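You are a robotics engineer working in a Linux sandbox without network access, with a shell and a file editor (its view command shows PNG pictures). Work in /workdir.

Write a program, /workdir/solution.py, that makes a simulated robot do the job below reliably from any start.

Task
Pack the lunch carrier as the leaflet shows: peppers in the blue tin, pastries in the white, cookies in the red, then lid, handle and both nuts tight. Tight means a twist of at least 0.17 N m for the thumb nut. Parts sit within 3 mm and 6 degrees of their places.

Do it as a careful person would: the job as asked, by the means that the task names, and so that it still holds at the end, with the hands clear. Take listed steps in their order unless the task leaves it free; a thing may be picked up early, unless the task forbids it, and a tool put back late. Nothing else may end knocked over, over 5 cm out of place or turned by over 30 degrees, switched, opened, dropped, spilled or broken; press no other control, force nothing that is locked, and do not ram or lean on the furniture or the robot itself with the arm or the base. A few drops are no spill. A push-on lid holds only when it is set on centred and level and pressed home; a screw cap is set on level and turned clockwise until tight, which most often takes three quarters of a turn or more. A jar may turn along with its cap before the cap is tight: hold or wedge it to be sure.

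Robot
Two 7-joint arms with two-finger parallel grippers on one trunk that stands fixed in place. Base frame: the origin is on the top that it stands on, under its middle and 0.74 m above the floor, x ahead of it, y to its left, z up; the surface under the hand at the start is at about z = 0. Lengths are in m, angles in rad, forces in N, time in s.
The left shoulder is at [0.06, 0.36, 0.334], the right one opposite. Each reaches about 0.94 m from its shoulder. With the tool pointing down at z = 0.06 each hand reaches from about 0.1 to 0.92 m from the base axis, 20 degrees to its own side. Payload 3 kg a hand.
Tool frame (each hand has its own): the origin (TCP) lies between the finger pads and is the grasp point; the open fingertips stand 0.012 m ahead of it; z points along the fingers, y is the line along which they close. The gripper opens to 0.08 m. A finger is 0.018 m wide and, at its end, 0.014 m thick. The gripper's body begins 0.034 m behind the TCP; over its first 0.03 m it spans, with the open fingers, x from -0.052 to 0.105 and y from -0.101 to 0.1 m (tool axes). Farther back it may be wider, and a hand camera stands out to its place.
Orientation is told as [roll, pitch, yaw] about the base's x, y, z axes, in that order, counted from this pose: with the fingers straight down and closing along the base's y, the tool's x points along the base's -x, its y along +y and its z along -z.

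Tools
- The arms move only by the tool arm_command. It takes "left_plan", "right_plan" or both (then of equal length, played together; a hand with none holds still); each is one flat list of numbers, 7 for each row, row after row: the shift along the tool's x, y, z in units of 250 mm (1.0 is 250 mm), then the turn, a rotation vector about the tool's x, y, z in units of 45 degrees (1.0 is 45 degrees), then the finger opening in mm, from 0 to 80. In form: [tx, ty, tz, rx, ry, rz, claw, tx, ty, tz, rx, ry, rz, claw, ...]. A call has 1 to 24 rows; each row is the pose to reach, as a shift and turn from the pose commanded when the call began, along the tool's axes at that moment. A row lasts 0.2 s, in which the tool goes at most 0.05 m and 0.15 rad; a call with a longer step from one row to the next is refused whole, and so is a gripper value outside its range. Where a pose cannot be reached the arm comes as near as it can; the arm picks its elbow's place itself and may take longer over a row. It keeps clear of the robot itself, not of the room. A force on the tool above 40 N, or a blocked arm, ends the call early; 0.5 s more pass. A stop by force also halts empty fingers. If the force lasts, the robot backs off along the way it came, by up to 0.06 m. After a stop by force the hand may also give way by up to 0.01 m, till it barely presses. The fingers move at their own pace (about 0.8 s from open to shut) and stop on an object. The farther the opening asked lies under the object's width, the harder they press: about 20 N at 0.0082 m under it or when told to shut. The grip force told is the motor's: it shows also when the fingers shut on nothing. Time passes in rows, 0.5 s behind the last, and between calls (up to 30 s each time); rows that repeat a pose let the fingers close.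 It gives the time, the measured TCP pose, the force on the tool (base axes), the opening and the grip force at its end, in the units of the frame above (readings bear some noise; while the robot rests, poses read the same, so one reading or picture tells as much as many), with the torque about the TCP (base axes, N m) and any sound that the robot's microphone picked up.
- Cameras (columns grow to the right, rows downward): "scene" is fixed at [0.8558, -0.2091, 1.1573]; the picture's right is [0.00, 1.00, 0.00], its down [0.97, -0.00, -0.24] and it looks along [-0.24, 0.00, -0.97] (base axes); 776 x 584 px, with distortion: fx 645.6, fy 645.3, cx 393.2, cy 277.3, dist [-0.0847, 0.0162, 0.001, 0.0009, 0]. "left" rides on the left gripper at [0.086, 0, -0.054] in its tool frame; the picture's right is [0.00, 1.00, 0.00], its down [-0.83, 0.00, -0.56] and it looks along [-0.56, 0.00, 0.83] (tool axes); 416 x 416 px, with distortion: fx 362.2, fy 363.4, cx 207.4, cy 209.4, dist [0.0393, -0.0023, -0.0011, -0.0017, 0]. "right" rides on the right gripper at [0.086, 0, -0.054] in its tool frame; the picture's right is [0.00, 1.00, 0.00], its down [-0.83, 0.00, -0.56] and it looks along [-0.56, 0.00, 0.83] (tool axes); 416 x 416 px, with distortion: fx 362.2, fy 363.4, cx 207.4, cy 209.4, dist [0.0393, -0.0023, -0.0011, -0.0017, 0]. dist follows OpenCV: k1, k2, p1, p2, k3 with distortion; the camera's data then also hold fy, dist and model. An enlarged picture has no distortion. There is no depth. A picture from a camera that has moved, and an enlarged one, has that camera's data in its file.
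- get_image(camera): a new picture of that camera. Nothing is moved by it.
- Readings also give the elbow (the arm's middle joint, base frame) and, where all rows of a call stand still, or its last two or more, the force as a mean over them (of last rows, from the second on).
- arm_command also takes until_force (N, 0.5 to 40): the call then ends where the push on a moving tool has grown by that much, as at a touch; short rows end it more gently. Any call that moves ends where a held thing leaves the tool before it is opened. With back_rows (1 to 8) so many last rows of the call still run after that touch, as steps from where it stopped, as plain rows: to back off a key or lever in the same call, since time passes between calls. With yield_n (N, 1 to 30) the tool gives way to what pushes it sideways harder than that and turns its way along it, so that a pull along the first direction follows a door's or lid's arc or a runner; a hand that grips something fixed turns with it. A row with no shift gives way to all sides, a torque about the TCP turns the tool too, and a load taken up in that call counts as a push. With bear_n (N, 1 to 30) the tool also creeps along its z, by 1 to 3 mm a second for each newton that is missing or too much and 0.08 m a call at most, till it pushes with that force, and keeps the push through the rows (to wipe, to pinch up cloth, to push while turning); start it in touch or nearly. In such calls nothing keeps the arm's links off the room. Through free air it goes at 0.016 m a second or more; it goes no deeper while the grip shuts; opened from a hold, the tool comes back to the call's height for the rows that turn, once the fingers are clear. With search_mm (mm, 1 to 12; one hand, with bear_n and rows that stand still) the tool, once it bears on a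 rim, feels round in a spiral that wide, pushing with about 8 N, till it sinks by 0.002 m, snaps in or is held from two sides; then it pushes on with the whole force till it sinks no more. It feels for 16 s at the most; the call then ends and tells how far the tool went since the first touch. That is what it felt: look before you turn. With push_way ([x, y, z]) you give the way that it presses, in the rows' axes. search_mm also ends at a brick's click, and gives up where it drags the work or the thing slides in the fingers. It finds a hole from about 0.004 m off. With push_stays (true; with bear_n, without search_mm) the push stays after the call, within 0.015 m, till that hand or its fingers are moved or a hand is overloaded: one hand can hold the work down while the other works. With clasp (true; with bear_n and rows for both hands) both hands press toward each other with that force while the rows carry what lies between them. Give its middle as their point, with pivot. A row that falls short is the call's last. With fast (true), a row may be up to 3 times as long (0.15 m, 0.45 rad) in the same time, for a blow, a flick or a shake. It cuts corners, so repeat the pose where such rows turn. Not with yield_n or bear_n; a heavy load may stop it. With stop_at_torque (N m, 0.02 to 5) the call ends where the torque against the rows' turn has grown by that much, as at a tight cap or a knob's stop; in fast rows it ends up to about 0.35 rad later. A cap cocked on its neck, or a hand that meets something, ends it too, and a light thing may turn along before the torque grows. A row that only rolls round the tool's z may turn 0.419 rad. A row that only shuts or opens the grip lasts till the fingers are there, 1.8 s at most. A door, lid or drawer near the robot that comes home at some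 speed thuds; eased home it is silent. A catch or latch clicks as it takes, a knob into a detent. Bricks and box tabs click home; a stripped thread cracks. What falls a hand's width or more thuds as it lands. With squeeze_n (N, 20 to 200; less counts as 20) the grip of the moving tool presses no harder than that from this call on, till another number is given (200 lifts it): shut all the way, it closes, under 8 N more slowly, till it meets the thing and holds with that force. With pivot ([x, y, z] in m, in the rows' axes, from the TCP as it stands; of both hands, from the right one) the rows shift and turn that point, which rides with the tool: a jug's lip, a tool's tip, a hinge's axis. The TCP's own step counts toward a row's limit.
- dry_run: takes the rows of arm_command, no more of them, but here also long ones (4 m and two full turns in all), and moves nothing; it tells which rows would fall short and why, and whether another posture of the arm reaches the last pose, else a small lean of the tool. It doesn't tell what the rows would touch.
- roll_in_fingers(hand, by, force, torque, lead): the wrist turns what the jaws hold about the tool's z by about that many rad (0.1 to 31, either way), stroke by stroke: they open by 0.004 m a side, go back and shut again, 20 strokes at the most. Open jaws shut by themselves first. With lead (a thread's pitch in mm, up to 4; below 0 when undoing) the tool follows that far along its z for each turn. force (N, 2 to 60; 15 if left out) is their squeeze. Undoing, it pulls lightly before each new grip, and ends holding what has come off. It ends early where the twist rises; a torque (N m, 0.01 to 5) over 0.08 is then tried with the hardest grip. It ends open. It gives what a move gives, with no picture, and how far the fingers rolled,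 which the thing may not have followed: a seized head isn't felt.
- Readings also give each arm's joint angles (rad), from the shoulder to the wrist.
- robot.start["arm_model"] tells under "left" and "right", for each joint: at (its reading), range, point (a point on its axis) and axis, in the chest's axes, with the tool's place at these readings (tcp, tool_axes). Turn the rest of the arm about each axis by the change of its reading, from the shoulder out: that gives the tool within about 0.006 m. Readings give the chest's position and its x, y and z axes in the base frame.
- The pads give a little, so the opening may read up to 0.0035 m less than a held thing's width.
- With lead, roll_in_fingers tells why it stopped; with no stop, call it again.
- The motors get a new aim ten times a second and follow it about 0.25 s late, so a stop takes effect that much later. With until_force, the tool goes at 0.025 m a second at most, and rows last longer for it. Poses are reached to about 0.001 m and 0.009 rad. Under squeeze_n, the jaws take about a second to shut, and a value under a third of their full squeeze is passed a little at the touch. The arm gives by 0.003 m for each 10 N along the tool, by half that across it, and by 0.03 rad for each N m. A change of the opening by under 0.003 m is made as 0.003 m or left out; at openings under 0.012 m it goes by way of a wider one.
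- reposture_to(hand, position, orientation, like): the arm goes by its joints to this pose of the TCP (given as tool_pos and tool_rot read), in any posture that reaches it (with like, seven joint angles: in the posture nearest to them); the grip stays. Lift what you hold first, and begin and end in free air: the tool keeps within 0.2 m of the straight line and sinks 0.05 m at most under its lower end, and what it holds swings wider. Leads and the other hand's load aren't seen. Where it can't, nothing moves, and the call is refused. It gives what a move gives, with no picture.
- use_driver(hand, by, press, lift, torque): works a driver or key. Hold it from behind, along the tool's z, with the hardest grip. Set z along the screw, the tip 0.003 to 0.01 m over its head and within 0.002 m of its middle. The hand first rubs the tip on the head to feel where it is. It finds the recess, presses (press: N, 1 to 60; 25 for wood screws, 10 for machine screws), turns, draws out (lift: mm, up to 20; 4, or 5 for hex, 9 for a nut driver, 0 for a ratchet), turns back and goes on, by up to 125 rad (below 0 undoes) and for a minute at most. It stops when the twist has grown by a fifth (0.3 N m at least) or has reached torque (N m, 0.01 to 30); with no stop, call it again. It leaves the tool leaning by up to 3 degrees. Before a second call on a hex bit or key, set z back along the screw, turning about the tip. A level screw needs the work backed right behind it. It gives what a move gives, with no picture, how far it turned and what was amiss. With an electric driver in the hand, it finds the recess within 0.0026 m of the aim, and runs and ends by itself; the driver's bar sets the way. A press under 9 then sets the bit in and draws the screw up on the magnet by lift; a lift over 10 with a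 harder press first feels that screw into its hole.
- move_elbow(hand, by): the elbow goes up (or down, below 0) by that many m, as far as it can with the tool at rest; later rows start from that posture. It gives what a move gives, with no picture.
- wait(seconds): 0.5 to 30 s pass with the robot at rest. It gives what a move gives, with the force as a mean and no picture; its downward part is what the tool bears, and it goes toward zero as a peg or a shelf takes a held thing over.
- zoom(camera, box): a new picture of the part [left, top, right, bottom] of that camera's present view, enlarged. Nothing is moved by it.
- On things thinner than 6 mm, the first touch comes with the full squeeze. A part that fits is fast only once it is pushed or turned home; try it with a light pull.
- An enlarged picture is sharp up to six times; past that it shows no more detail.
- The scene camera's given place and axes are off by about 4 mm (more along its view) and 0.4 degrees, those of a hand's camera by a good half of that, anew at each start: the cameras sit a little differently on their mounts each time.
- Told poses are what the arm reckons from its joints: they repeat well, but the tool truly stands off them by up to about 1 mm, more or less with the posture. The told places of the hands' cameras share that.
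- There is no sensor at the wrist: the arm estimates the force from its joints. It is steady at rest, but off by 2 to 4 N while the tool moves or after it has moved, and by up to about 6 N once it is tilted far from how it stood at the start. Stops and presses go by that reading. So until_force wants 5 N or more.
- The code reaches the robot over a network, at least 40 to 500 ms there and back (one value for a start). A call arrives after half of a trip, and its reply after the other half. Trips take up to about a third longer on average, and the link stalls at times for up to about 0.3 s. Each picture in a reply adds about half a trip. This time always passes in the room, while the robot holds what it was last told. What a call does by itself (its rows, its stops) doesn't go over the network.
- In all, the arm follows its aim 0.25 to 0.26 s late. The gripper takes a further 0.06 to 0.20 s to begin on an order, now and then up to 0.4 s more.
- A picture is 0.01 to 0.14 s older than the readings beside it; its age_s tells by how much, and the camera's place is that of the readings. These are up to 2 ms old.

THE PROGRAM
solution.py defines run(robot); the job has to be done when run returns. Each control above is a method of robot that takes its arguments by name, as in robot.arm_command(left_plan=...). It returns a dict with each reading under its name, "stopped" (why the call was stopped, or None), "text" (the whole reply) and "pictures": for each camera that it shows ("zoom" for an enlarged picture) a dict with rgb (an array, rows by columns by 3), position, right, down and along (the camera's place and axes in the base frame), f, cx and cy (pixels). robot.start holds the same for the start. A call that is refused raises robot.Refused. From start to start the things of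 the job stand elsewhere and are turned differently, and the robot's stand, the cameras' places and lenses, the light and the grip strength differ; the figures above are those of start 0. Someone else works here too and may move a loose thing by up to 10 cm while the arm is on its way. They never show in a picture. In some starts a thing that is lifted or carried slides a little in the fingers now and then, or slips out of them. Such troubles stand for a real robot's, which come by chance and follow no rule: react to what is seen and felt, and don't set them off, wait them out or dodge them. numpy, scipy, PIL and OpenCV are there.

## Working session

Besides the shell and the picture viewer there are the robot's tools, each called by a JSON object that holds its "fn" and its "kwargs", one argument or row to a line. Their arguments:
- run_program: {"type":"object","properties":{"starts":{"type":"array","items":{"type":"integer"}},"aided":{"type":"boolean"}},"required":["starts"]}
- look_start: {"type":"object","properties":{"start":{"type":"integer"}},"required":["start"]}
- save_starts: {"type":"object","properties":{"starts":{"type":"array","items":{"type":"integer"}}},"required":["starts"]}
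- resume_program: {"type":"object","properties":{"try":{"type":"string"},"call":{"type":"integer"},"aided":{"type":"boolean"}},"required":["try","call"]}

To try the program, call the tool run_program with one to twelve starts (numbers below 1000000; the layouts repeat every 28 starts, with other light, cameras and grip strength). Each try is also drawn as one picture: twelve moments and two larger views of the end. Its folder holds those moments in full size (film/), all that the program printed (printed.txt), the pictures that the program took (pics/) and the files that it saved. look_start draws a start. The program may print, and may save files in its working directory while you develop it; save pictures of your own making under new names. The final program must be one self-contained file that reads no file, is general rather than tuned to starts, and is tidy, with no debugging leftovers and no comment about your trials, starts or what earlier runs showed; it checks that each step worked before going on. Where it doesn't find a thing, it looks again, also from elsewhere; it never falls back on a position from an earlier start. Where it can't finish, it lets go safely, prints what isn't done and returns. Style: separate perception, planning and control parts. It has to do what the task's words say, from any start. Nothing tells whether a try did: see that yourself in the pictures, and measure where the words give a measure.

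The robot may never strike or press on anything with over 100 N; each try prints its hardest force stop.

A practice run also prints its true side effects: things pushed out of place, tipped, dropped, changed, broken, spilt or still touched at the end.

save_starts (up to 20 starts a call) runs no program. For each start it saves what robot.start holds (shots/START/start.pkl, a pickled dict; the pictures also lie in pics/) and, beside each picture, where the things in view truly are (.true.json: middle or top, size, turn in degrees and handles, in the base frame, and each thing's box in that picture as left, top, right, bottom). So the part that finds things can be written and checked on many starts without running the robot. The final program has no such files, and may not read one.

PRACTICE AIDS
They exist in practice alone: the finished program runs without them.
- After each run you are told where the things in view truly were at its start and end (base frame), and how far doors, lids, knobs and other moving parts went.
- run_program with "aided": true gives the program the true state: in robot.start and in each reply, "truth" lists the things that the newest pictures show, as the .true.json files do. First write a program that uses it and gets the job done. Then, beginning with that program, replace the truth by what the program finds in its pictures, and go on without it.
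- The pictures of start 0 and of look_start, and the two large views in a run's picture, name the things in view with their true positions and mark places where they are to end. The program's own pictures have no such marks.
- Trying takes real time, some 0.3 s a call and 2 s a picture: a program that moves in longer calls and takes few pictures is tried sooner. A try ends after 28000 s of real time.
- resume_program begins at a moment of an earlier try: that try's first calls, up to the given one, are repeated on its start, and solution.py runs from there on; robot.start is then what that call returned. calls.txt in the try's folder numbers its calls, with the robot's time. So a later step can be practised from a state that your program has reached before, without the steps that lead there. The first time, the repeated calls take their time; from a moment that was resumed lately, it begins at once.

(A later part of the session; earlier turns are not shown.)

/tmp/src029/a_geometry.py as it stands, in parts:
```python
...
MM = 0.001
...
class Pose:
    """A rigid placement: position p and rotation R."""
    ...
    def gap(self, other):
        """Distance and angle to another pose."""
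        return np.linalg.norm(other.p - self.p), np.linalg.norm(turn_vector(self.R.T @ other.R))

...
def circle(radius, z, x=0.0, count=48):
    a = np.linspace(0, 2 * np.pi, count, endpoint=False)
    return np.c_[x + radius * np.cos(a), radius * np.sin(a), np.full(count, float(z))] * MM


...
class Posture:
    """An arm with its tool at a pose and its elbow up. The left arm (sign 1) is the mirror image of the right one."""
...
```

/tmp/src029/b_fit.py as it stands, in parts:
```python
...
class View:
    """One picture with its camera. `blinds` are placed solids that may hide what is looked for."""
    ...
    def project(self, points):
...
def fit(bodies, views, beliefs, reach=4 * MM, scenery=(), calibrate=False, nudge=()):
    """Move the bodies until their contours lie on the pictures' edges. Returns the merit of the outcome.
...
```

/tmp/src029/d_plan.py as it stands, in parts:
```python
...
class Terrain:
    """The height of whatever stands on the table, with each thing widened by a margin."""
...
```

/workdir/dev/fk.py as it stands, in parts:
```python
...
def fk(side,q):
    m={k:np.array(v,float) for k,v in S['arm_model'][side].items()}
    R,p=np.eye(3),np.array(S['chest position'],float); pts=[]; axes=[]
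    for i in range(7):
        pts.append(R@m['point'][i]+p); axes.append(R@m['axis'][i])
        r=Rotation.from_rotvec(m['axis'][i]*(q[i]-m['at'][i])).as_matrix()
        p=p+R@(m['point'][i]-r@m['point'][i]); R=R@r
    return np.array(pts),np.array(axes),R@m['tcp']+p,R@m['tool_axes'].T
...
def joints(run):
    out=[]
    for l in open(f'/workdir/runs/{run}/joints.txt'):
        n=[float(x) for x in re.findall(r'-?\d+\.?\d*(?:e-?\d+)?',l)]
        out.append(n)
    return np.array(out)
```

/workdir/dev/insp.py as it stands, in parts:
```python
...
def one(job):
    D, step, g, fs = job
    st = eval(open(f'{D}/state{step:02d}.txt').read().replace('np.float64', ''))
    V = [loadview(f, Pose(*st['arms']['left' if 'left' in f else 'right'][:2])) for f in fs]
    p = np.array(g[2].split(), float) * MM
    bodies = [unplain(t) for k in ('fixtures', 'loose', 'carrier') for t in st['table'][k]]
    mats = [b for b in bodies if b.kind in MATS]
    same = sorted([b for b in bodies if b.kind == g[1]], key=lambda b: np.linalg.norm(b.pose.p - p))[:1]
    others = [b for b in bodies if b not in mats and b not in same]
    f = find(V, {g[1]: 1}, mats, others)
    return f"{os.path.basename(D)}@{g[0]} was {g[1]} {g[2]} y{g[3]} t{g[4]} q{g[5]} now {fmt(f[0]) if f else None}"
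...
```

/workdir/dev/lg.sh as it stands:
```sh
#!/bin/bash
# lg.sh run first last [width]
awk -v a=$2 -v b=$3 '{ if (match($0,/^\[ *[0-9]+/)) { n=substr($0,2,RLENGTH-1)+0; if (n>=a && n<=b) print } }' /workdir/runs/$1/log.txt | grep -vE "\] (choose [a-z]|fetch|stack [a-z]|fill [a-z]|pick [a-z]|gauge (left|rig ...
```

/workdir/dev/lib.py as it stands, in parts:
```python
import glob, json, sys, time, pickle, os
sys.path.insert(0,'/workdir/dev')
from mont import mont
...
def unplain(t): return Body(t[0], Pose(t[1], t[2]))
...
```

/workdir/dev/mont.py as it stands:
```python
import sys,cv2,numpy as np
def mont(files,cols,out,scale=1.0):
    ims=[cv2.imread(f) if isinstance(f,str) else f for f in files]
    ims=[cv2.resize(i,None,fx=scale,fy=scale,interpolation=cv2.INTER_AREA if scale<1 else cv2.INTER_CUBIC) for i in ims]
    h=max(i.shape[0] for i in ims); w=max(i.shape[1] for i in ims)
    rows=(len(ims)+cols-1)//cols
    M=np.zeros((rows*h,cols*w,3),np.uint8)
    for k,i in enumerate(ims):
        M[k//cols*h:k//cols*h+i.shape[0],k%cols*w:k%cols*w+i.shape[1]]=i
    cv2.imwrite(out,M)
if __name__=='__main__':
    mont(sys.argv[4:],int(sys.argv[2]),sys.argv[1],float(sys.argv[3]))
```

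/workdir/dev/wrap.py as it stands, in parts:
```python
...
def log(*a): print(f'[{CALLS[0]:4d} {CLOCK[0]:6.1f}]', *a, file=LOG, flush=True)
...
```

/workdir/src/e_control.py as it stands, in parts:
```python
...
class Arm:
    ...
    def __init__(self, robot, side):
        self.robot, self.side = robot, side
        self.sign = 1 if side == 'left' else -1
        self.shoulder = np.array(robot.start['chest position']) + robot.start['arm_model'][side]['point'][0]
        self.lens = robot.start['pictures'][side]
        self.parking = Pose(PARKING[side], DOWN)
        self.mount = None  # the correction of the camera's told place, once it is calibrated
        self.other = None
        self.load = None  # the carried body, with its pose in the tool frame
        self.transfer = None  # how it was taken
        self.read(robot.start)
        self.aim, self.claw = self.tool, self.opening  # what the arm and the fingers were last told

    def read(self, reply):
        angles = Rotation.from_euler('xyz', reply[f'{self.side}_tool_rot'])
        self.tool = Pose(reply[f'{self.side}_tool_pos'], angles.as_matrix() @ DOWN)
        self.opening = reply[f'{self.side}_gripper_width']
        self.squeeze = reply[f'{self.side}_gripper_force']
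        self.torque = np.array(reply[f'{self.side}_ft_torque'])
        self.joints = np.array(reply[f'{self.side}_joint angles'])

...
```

View /workdir/runs/029_start33/film.png

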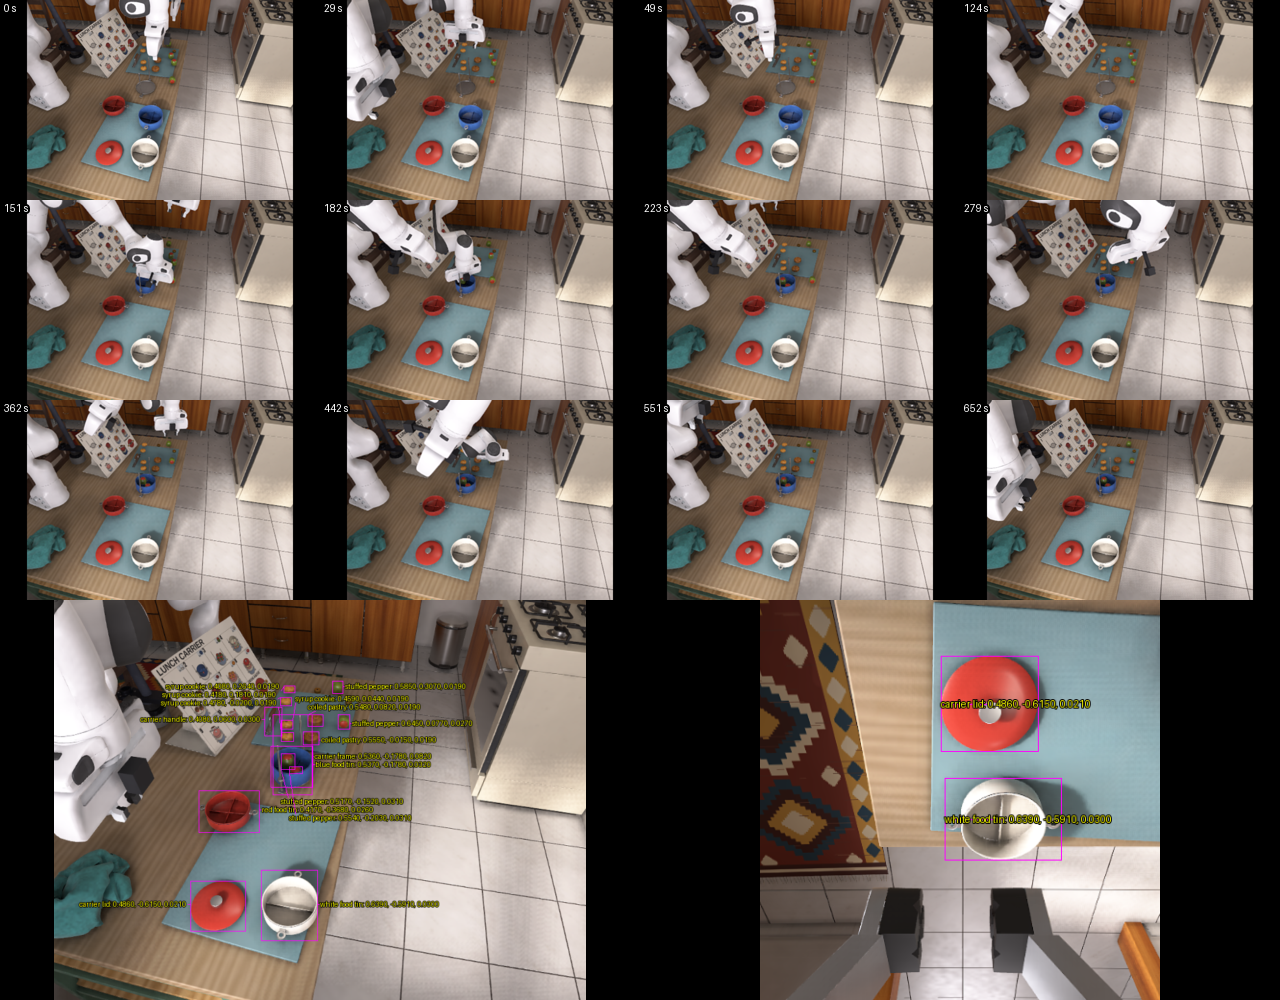

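```bash
cd /workdir && cat dev/fk.py; grep -n "LINK" -B25 -A5 dev/mock.py | sed -n 1,90p
```

```text
import pickle, numpy as np, re, sys
from scipy.spatial.transform import Rotation
np.set_printoptions(precision=3, suppress=True, linewidth=200)
S=pickle.load(open('/workdir/shots/0/start.pkl','rb'))
def fk(side,q):
    m={k:np.array(v,float) for k,v in S['arm_model'][side].items()}
    R,p=np.eye(3),np.array(S['chest position'],float); pts=[]; axes=[]
    for i in range(7):
        pts.append(R@m['point'][i]+p); axes.append(R@m['axis'][i])
        r=Rotation.from_rotvec(m['axis'][i]*(q[i]-m['at'][i])).as_matrix()
        p=p+R@(m['point'][i]-r@m['point'][i]); R=R@r
    return np.array(pts),np.array(axes),R@m['tcp']+p,R@m['tool_axes'].T
def swivel(side,q):
    pts=fk(side,q)[0]; s,e,w=pts[0],pts[3],pts[4]
    a=(w-s)/np.linalg.norm(w-s); up=np.array([0,0,1.])-a[2]*a; up/=np.linalg.norm(up)
    v=e-s
    return np.degrees(np.arctan2(v@np.cross(a,up), v@up))
def joints(run):
    out=[]
    for l in open(f'/workdir/runs/{run}/joints.txt'):
        n=[float(x) for x in re.findall(r'-?\d+\.?\d*(?:e-?\d+)?',l)]
        out.append(n)
    return np.array(out)
27-RANGE = MODEL['left']['range']
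28-def rod(axis, a):
29-    K = np.array([[0, -axis[2], axis[1]], [axis[2], 0, -axis[0]], [-axis[1], axis[0], 0]]) / np.linalg.norm(axis)
30-    return np.eye(3) + np.sin(a) * K + (1 - np.cos(a)) * K @ K
31-def fk(side, q):
32-    m = MODEL[side]; R, p = np.eye(3), np.array([0, 0, 0.334]); pts, axes = [], []
33-    for i in range(7):
34-        pts.append(R @ m['point'][i] + p); axes.append(R @ m['axis'][i])
35-        r = rod(m['axis'][i], q[i] - m['at'][i]); p = p + R @ (m['point'][i] - r @ m['point'][i]); R = R @ r
36-    return np.array(pts), np.array(axes), Pose(R @ m['tcp'] + p, Rotation.from_matrix(R @ m['tool_axes'].T).as_matrix())
37-def follow(side, q, pose, null=None):
38-    for it in range(12):
39-        pts, ax, t = fk(side, q)
40-        e = np.r_[pose.p - t.p, turn_vector(pose.R @ t.R.T)]
41-        if np.abs(e).max() < 1e-4 and (it or null is None): break
42-        J = np.vstack([np.cross(ax, t.p - pts).T, ax.T]); W = np.ones(7)
43-        for _ in range(3):
44-            Jp = (J * W).T @ np.linalg.inv((J * W) @ J.T + 1e-4 * np.eye(6)); dq = Jp @ e
45-            if null is not None and not it: dq = dq + (np.eye(7) - Jp @ J) @ null
46-            dq *= min(1, 0.12 / np.abs(dq).max())
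47-            over = (q + dq < RANGE[:, 0]) | (q + dq > RANGE[:, 1])
48-            if not over.any(): break
49-            W[over] = 0
50-        q = np.clip(q + dq, RANGE[:, 0], RANGE[:, 1])
51-    return q, np.abs(e).max() < 3e-3
52:BALL = np.vstack([LINK_BALL])
53-def links(side, q):
54-    p, a, t = fk(side, q)
55-    m = [np.linspace(p[0], p[2], 6)[1:], p[3] + np.outer((-.055, 0, .055), a[3]), np.linspace(p[4], p[4] + 0.384 * a[4] * (1 if side == 'left' else -1), 8), p[4] + np.outer((-.032, .032), a[5])]
56-    return (np.vstack(m)[:, None] + BALL).reshape(-1, 3)
57-STATS = dict(elbow=0, hinge=0, link=1, hand=1, repost=0)
--
62-        self.t = 0; self.w = dict(left=0.08, right=0.08)
63-        self.q = {k: np.array(self.start[f'{k}_joint angles']) for k in self.w}
64-        self.pose = {k: Pose(self.start[f'{k}_tool_pos'], DOWN) for k in self.w}
65-        self.tall = None
66-    def reply(self):
67-        r = dict(self.start, time_s=self.t, stopped=None, text='')
68-        for k in self.w:
69-            r[f'{k}_tool_pos'] = self.pose[k].p; r[f'{k}_tool_rot'] = Rotation.from_matrix(self.pose[k].R @ DOWN).as_euler('xyz'); r[f'{k}_gripper_width'] = max(self.w[k], 0.004); r[f'{k}_gripper_force'] = 20 * (self.w[k] == 0)
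70-            r[f'{k}_joint angles'] = self.q[k].round(3).tolist()
71-        return r
72-    def arm_command(self, **kw):
73-        tall = Terrain([Body(t[0], Pose(t[1], t[2])) for t in DET['fixtures'] if t[0] == 'leaflet'] + (TABLE[0].carrier if TABLE else []), 6 * MM)
74-        for k in self.w:
75-            if f'{k}_plan' in kw:
76-                rows = np.array(kw[f'{k}_plan']).reshape(-1, 7); assert len(rows) <= 24
77-                base = last = self.pose[k]; worst = 1; short = 0; hand = 1
78-                for row in rows:
79-                    new = base @ Pose(row[:3] * 0.25, turn(row[3:6], 45 * DEG)); d, a = last.gap(new); last = new
80-                    assert d <= 0.05 and a <= 0.15 or d < 0.002 and a < 0.419, (d, a)
81-                    self.q[k], ok = follow(k, self.q[k], new); self.w[k] = row[6] * MM
82-                    self.pose[k] = new if ok else fk(k, self.q[k])[2]; short += not ok
83-                    worst = min(worst, tall.gap(links(k, self.q[k])))
84-                    if new.p[0] < 0.42 and new.p[1] > -0.15: hand = min(hand, tall.gap(self.pose[k](hand_skin(0.04)[::3]) ))
85-                    STATS['hinge'] = max(STATS['hinge'], abs(np.sin(self.q[k][1]) * np.sin(self.q[k][2])))
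86-                STATS['link'] = min(STATS['link'], worst)
87:                if worst < 0.005: print(f'[{CALLS[0]}] LINK', k, round(worst / MM), self.q[k], new.p)
88-                if hand < 0 and np.linalg.norm((new.p - TABLE[0].frame.pose.p)[:2]) > 0.1: print(f'[{CALLS[0]}] HAND', k, round(hand / MM), new.p)
89-                if short: print(f'[{CALLS[0]}] SHORT', k, short, self.q[k], new.p)
90-                self.t += (0.5 + 0.2 * len(rows)) / (('left_plan' in kw) + ('right_plan' in kw))
91-                if kw.get('until_force'): self.t += base.gap(new)[0] / 0.025
92-        d = np.linalg.norm(self.pose['left'].p - self.pose['right'].p)
```

View /workdir/runs/029_start33/film/09_442s.png

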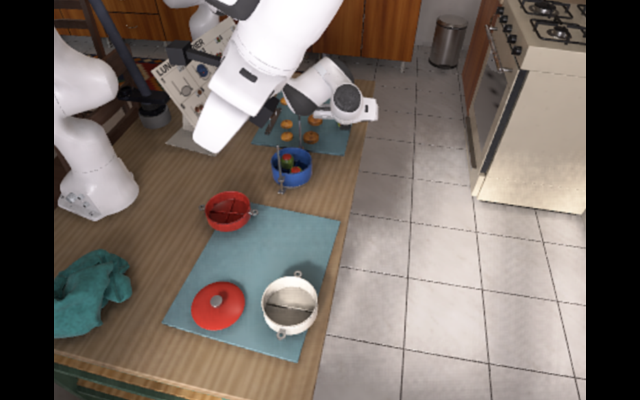

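```bash
cd /workdir && cat > /tmp/k1.py <<'EOF'
import sys; sys.path.insert(0,'/workdir/dev')
from lib import *
import fk as K
st = eval(open('/workdir/runs/029_start33/state04.txt').read().replace('np.float64', ''))
B = [unplain(t) for k in ('fixtures', 'carrier') for t in st['table'][k]]
fr = [b for b in B if b.kind=='frame'][0]; lf = [b for b in B if b.kind=='leaflet'][0]
print('rods', [fr.pose(np.array([s*70,0,165])*MM) for s in (-1,1)]); print('leaflet', lf.pose(lf.shape.solids[0].points))
J = {int(n[0]): n[1:8] for n in K.joints('029_start33')}
for c in (118,120,148,150,170,200,226):
    p, a, t, R = K.fk('left', J[c])
    print(c, 'tcp', t*1000, '\n  shoulder', p[0]*1000, 'elbow', p[3]*1000, 'p4', p[4]*1000, 'p6', p[6]*1000, 'forearm axis', a[4], 'j6 axis', a[5])
    P = Posture(p[0], 1, Pose(t, Rotation.from_matrix(R).as_matrix()))
    print('  model elbow', P.elbow*1000, 'wrist', P.wrist*1000, 'gap', Terrain(B, 12*MM).gap(P.skin)*1000, 'leaflet', Terrain([lf], 12*MM).gap(P.skin)*1000, 'frame', Terrain([fr], 12*MM).gap(P.skin)*1000)
    ax = np.linspace(p[4], p[4] + 0.384*a[4], 200)
    for b in (fr, lf):
        sk = b.pose(np.vstack([b.shape.skin] + [s.points for s in b.shape.solids])); d = np.linalg.norm(ax[:,None]-sk[None], axis=2); i,j = np.unravel_index(d.argmin(), d.shape)
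        print('   ', b.kind, 'dist from forearm axis', round(d.min()*1000), 'at', round(i/199*384), 'from wrist', sk[j]*1000, 'offset in (j6 axis, other)', ((sk[j]-ax[i]) @ np.c_[a[5], np.cross(a[4], a[5])])*1000)
EOF
python3 /tmp/k1.py
```

```text
rods [array([ 0.526, -0.25 ,  0.165]), array([ 0.541, -0.111,  0.165])]
leaflet [[ 0.279 -0.143  0.   ]
 [ 0.351  0.273  0.   ]
 [ 0.082 -0.109  0.   ]
 [ 0.154  0.306  0.   ]
 [ 0.132 -0.118  0.26 ]
 [ 0.203  0.298  0.26 ]]
118 tcp [643.774  74.958  72.415] 
  shoulder [ 59.9 360.  334. ] elbow [293.586 152.001 427.694] p4 [599.187 -33.166 264.548] p6 [653.161   4.312 142.565] forearm axis [-0.716  0.371  0.591] j6 axis [0.68  0.56  0.473]
  model elbow [313.973 179.027 430.736] wrist [605.278 -28.467 268.411] gap 60.12972634344172 leaflet 60.12972634344172 frame 178.91734105030034
    frame dist from forearm axis 137 at 0 from wrist [ 542.291 -109.036  164.993] offset in (j6 axis, other) [-128.285   17.725]
    leaflet dist from forearm axis 276 at 361 from wrist [173.158 124.728 259.456] offset in (j6 axis, other) [-203.709  186.543]
120 tcp [649.952  73.62   46.659] 
  shoulder [ 59.9 360.  334. ] elbow [300.598 152.958 410.483] p4 [604.843 -29.227 241.548] p6 [659.049   4.831 118.669] forearm axis [-0.71   0.362  0.604] j6 axis [0.681 0.57  0.459]
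  model elbow [319.684 178.632 413.248] wrist [610.755 -24.58  245.187] gap 51.66376677666263 leaflet 51.66376677666263 frame 156.62378437897308
    frame dist from forearm axis 127 at 0 from wrist [ 542.447 -109.154  164.993] offset in (j6 axis, other) [-123.221    2.11 ]
    leaflet dist from forearm axis 267 at 376 from wrist [175.139 136.282 259.456] offset in (j6 axis, other) [-190.21  186.91]
148 tcp [643.661  73.347  71.397] 
  shoulder [ 59.9 360.  334. ] elbow [296.924 151.724 418.215] p4 [604.164 -37.554 263.061] p6 [655.614   2.29  140.738] forearm axis [-0.724  0.383  0.573] j6 axis [0.673 0.571 0.469]
  model elbow [316.058 177.041 421.013] wrist [609.991 -32.899 266.772] gap 55.9002518554485 leaflet 55.9002518554485 frame 177.14343899866725
    frame dist from forearm axis 136 at 0 from wrist [ 542.447 -109.154  164.993] offset in (j6 axis, other) [-128.487   23.043]
    leaflet dist from forearm axis 271 at 376 from wrist [175.139 136.282 259.456] offset in (j6 axis, other) [-191.265  191.831]
150 tcp [648.8    73.328  61.197] 
  shoulder [ 59.9 360.  334. ] elbow [298.427 149.301 407.228] p4 [604.095 -40.695 249.861] p6 [658.093   0.503 129.095] forearm axis [-0.721  0.383  0.577] j6 axis [0.681 0.544 0.49 ]
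  model elbow [317.607 174.34  410.024] wrist [609.966 -36.283 253.734] gap 50.28504606986511 leaflet 50.28504606986511 frame 163.02774014556263
    frame dist from forearm axis 125 at 0 from wrist [ 542.447 -109.154  164.993] offset in (j6 axis, other) [-120.825   12.1  ]
    leaflet dist from forearm axis 263 at 382 from wrist [175.139 136.282 259.456] offset in (j6 axis, other) [-191.213  180.149]
170 tcp [649.126  72.512  54.673] 
  shoulder [ 59.9 360.  334. ] elbow [307.61  158.781 403.296] p4 [608.384 -38.798 245.838] p6 [659.264   0.211 123.008] forearm axis [-0.698  0.417  0.582] j6 axis [0.706 0.536 0.463]
  model elbow [319.07  174.029 404.057] wrist [611.937 -36.123 248.085] gap 47.912714637044495 leaflet 47.912714637044495 frame 157.70658383716383
    frame dist from forearm axis 126 at 0 from wrist [ 542.591 -109.288  164.993] offset in (j6 axis, other) [-121.659   10.193]
    leaflet dist from forearm axis 267 at 384 from wrist [177.121 147.835 259.457] offset in (j6 axis, other) [-198.016  179.207]
200 tcp [649.487  72.627  62.855] 
  shoulder [ 59.9 360.  334. ] elbow [297.617 147.964 405.99 ] p4 [604.829 -41.752 251.315] p6 [659.071  -0.105 130.812] forearm axis [-0.728  0.38   0.57 ] j6 axis [0.674 0.55  0.493]
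  model elbow [317.772 174.227 409.186] wrist [611.019 -37.031 255.439] gap 49.95162266523129 leaflet 49.95162266523129 frame 164.74122613485505
    frame dist from forearm axis 126 at 0 from wrist [ 542.447 -109.154  164.993] offset in (j6 axis, other) [-121.7     14.427]
    leaflet dist from forearm axis 261 at 382 from wrist [173.158 124.728 259.456] offset in (j6 axis, other) [-195.361  172.869]
226 tcp [645.362  73.564  76.263] 
  shoulder [ 59.9 360.  334. ] elbow [271.128 121.405 405.456] p4 [594.552 -46.906 259.292] p6 [655.19    0.883 144.241] forearm axis [-0.799  0.288  0.528] j6 axis [0.581 0.597 0.554]
  model elbow [314.598 175.803 422.67 ] wrist [607.488 -36.014 269.01 ] gap 56.19689362537744 leaflet 56.19689362537744 frame 66.07826180967169
    frame dist from forearm axis 124 at 0 from wrist [ 542.447 -109.154  164.993] offset in (j6 axis, other) [-119.633   22.205]
    leaflet dist from forearm axis 237 at 380 from wrist [165.231  78.515 259.456] offset in (j6 axis, other) [-174.344  160.696]
```

```bash
cd /workdir && cat > /tmp/k2.py <<'EOF'
import sys; sys.path.insert(0,'/workdir/dev')
from lib import *
import fk as K
ims=[]
for n in (0, 5, 9, 13):
    f = f'/workdir/shots/{n}/start.pkl'
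    if not os.path.exists(f): continue
    S = pickle.load(open(f,'rb')); v = View(S['pictures']['scene']); im = cv2.resize(v.rgb[:,:,::-1].copy(), None, fx=1, fy=1)
    for side in ('left','right'):
        p, a, t, R = K.fk(side, S[side+'_joint angles'])
        print(n, side, 'j5', a[4], 'j6', a[5], p[4])
        for k, col in ((-0.13,(0,0,255)), (0,(0,255,0)), (0.13,(255,0,0))):
            u = v.project(p[4] + k*a[5])[0].astype(int); cv2.circle(im, tuple(u), 4, col, -1)
    ims.append(im)
mont(ims[:2], 2, '/tmp/a.jpg', 1)
EOF
python3 /tmp/k2.py
```

```text
0 left j5 [-0.855  0.133  0.501] j6 [0.154 0.988 0.001] [0.546 0.289 0.518]
0 right j5 [ 0.779  0.184 -0.599] j6 [-0.23   0.973  0.001] [ 0.508 -0.257  0.48 ]
5 left j5 [-0.715  0.156  0.681] j6 [ 0.213  0.977 -0.   ] [0.418 0.264 0.457]
5 right j5 [ 0.798  0.254 -0.547] j6 [-0.303  0.953  0.   ] [ 0.405 -0.235  0.519]
9 left j5 [-0.768  0.247  0.591] j6 [0.307 0.952 0.   ] [0.516 0.219 0.478]
9 right j5 [ 0.837  0.065 -0.543] j6 [-0.078  0.997 -0.   ] [ 0.502 -0.325  0.512]
13 left j5 [-0.795  0.202  0.572] j6 [0.247 0.969 0.   ] [0.49  0.251 0.498]
13 right j5 [ 0.817  0.189 -0.545] j6 [-0.225  0.974  0.   ] [ 0.505 -0.258  0.508]
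```

View /tmp/a.jpg

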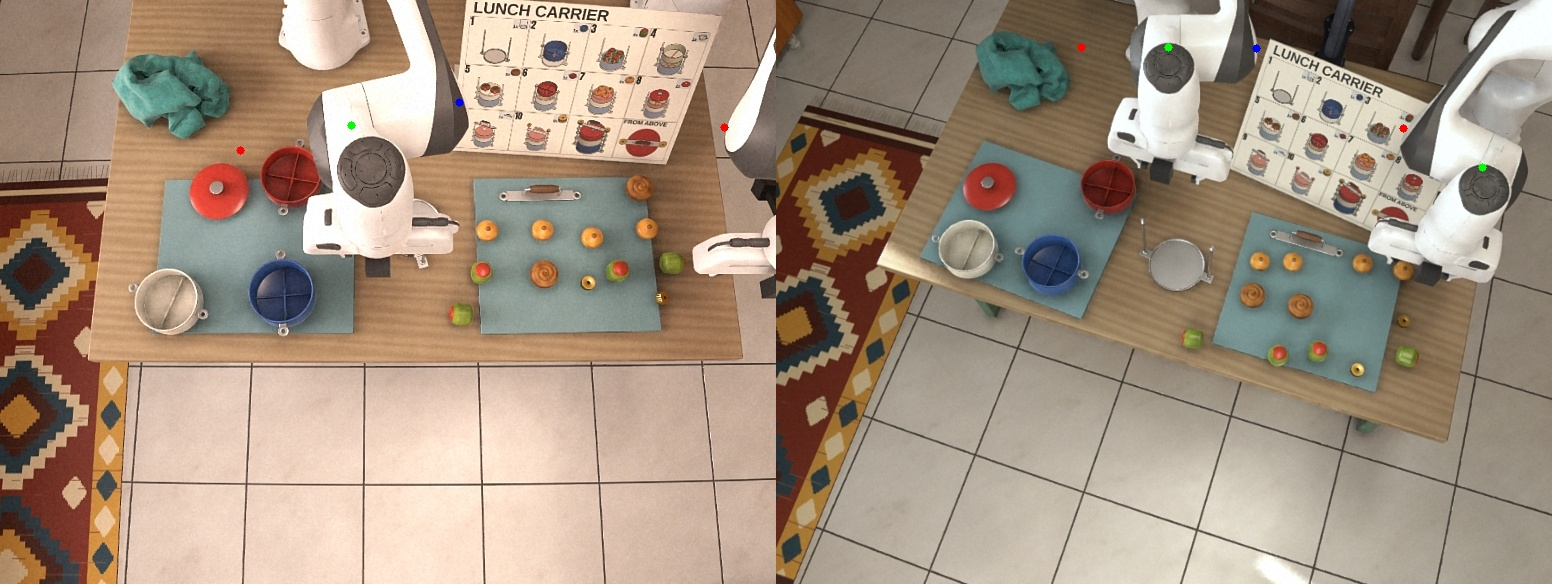

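```bash
cd /workdir && cat > /tmp/q1.py <<'EOF'
import re, glob, os, collections, numpy as np
D = collections.defaultdict(list)
for f in sorted(glob.glob('/workdir/runs/02[5-9]_*/log.txt')):
    for l in open(f):
        m = re.search(r'fit(\d+) (\w+) \| (.*?) p=.*?tilt=(\S+) q=(\S+)', l)
        if m:
            p = re.search(r'paint (\S+)', l); qs = re.findall(r' q=(\S+)', l)
            D[m.group(2), m.group(3)].append((float(m.group(5)), float(p.group(1)) if p else 1.0, float(qs[1]) if len(qs) > 1 else 1, f.split('/')[-2] + '#' + m.group(1)))
for k, v in sorted(D.items()):
    a = np.array([x[:3] for x in v]); low = sorted(v, key=lambda x: x[0]*x[1])[:6]
    print(k, len(v), 'q med %.2f' % np.median(a[:,0]), 'base min %.2f med %.2f' % (a[:,2].min(), np.median(a[:,2])), ' | '.join(f'{x[0]:.2f}*{x[1]:.2f} {x[3][1:3]}s{x[3][9:]}' for x in low if x[0]*x[1] < 0.56))
EOF
python3 /tmp/q1.py; bash dev/lg.sh 029_start46 1 700 200 | grep -E 'MISHAP|twist ->|=====  ?(9|10)' 
```

```text
('calibrate', 'frame') 32 q med 0.66 base min 1.00 med 1.00 
('check', 'blue tin') 8 q med 0.72 base min 0.43 med 0.52 
('check', 'cookie') 12 q med 0.85 base min 0.74 med 0.78 
('check', 'handle') 3 q med 0.70 base min 0.66 med 0.66 
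('check', 'lid') 3 q med 0.81 base min 0.67 med 0.69 
('check', 'nut') 15 q med 0.81 base min 0.62 med 0.67 
('check', 'pastry') 11 q med 0.77 base min 0.57 med 0.73 
('check', 'pepper') 29 q med 0.76 base min 0.69 med 0.77 0.32*0.00 28s2#023 | 0.30*0.03 28s2#024 | 0.65*0.79 29s29#023
('check', 'red tin') 3 q med 0.75 base min 0.52 med 0.55 
('check', 'white tin') 4 q med 0.72 base min 0.48 med 0.51 0.55*1.00 28s2#037
('confirm', 'blue tin') 8 q med 0.72 base min 0.49 med 0.51 
('confirm', 'cookie') 35 q med 0.84 base min 0.71 med 0.76 0.27*0.00 25s22#053 | 0.31*0.00 25s22#059 | 0.29*0.00 25s22#060 | 0.33*0.04 25s22#058
('confirm', 'handle') 6 q med 0.68 base min 0.54 med 0.61 
('confirm', 'lid') 7 q med 0.78 base min 0.67 med 0.69 
('confirm', 'nut') 12 q med 0.78 base min 0.46 med 0.58 
('confirm', 'pastry') 16 q med 0.77 base min 0.73 med 0.76 
('confirm', 'pepper') 32 q med 0.77 base min 0.74 med 0.77 
('confirm', 'red tin') 8 q med 0.74 base min 0.52 med 0.58 
('confirm', 'white tin') 8 q med 0.73 base min 0.53 med 0.57 
('gauge', 'blue tin') 16 q med 0.66 base min 0.56 med 0.64 
('gauge', 'cookie') 43 q med 0.75 base min 0.68 med 0.74 
('gauge', 'handle') 9 q med 0.64 base min 0.57 med 0.71 
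('gauge', 'lid') 10 q med 0.71 base min 0.65 med 0.69 
('gauge', 'nut') 21 q med 0.79 base min 0.53 med 0.59 
('gauge', 'pastry') 23 q med 0.64 base min 0.56 med 0.70 0.51*1.00 27s27#034
('gauge', 'pepper') 64 q med 0.70 base min 0.50 med 0.72 
('gauge', 'red tin') 21 q med 0.65 base min 0.55 med 0.66 
('gauge', 'white tin') 12 q med 0.57 base min 0.62 med 0.69 0.42*1.00 28s2#035 | 0.49*1.00 25s11#041 | 0.53*1.00 25s13#026 | 0.55*1.00 27s17#026
('holds', 'blue tin') 35 q med 0.83 base min 1.00 med 1.00 0.18*0.00 28s16#005 | 0.15*0.14 28s16#006
('holds', 'cookie') 49 q med 0.79 base min 1.00 med 1.00 0.07*0.05 28s16#070 | 0.08*0.05 28s16#069 | 0.08*0.23 25s11#063 | 0.07*0.48 25s11#062 | 0.18*0.95 25s22#051 | 0.43*1.00 28s6#057
('holds', 'handle') 19 q med 0.63 base min 1.00 med 1.00 0.05*0.00 27s22#069
('holds', 'lid') 21 q med 0.82 base min 1.00 med 1.00 
('holds', 'nut') 39 q med 0.83 base min 1.00 med 1.00 0.55*0.39 27s17#071 | 0.64*0.63 27s17#077 | 0.64*0.67 27s17#074 | 0.64*0.67 27s17#076 | 0.65*0.67 27s17#081 | 0.70*0.67 27s17#079
('holds', 'pastry') 23 q med 0.74 base min 1.00 med 1.00 
('holds', 'pepper') 97 q med 0.72 base min 1.00 med 1.00 0.76*0.00 29s30#026 | 0.76*0.00 29s30#027 | 0.36*0.67 29s29#029 | 0.37*0.67 29s29#028 | 0.27*1.00 29s46#024 | 0.29*1.00 29s46#023
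('holds', 'red tin') 31 q med 0.75 base min 1.00 med 1.00 0.10*0.09 28s16#044 | 0.09*0.18 28s16#045 | 0.26*1.00 28s16#048 | 0.27*1.00 28s16#049
('holds', 'white tin') 24 q med 0.91 base min 1.00 med 1.00 
('pick', 'blue tin') 18 q med 0.68 base min 1.00 med 1.00 0.04*1.00 28s2#003
('pick', 'cookie') 48 q med 0.86 base min 1.00 med 1.00 0.00*1.00 25s22#052 | 0.40*1.00 28s6#056 | 0.48*1.00 28s6#055
('pick', 'handle') 14 q med 0.69 base min 1.00 med 1.00 0.53*1.00 27s22#066
('pick', 'lid') 11 q med 0.85 base min 1.00 med 1.00 
('pick', 'nut') 19 q med 0.82 base min 1.00 med 1.00 
('pick', 'pastry') 24 q med 0.89 base min 1.00 med 1.00 0.00*1.00 28s6#029
('pick', 'pepper') 132 q med 0.68 base min 1.00 med 1.00 0.00*1.00 27s13#020 | 0.00*1.00 27s22#020 | 0.00*1.00 27s27#008 | 0.15*1.00 25s11#027 | 0.16*1.00 25s11#024 | 0.17*1.00 25s11#017
('pick', 'red tin') 17 q med 0.74 base min 1.00 med 1.00 0.50*1.00 25s13#039 | 0.51*1.00 25s13#038 | 0.53*1.00 25s13#037
('pick', 'white tin') 12 q med 0.67 base min 1.00 med 1.00 0.43*1.00 28s6#024 | 0.54*1.00 28s2#033
('reach_nut', 'nut') 28 q med 0.80 base min 1.00 med 1.00 0.15*0.23 27s22#084 | 0.09*0.72 27s27#083
[ 130 263.3] MISHAP in pick the pepper is not in the fingers
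[ 220 417.3] ===== 9 packing a red tin
[ 259 477.2] MISHAP in stack the red tin does not go on
[ 314 577.1] MISHAP in stack the red tin does not go on
[ 353 655.5] ===== 10 packing a cookie
[ 627 1124.9] twist -> 0.22 cpu 0.1
[ 642 1147.2] twist -> 0.12 cpu 0.0
[ 647 1155.7] twist -> 0.22 cpu 0.0
```

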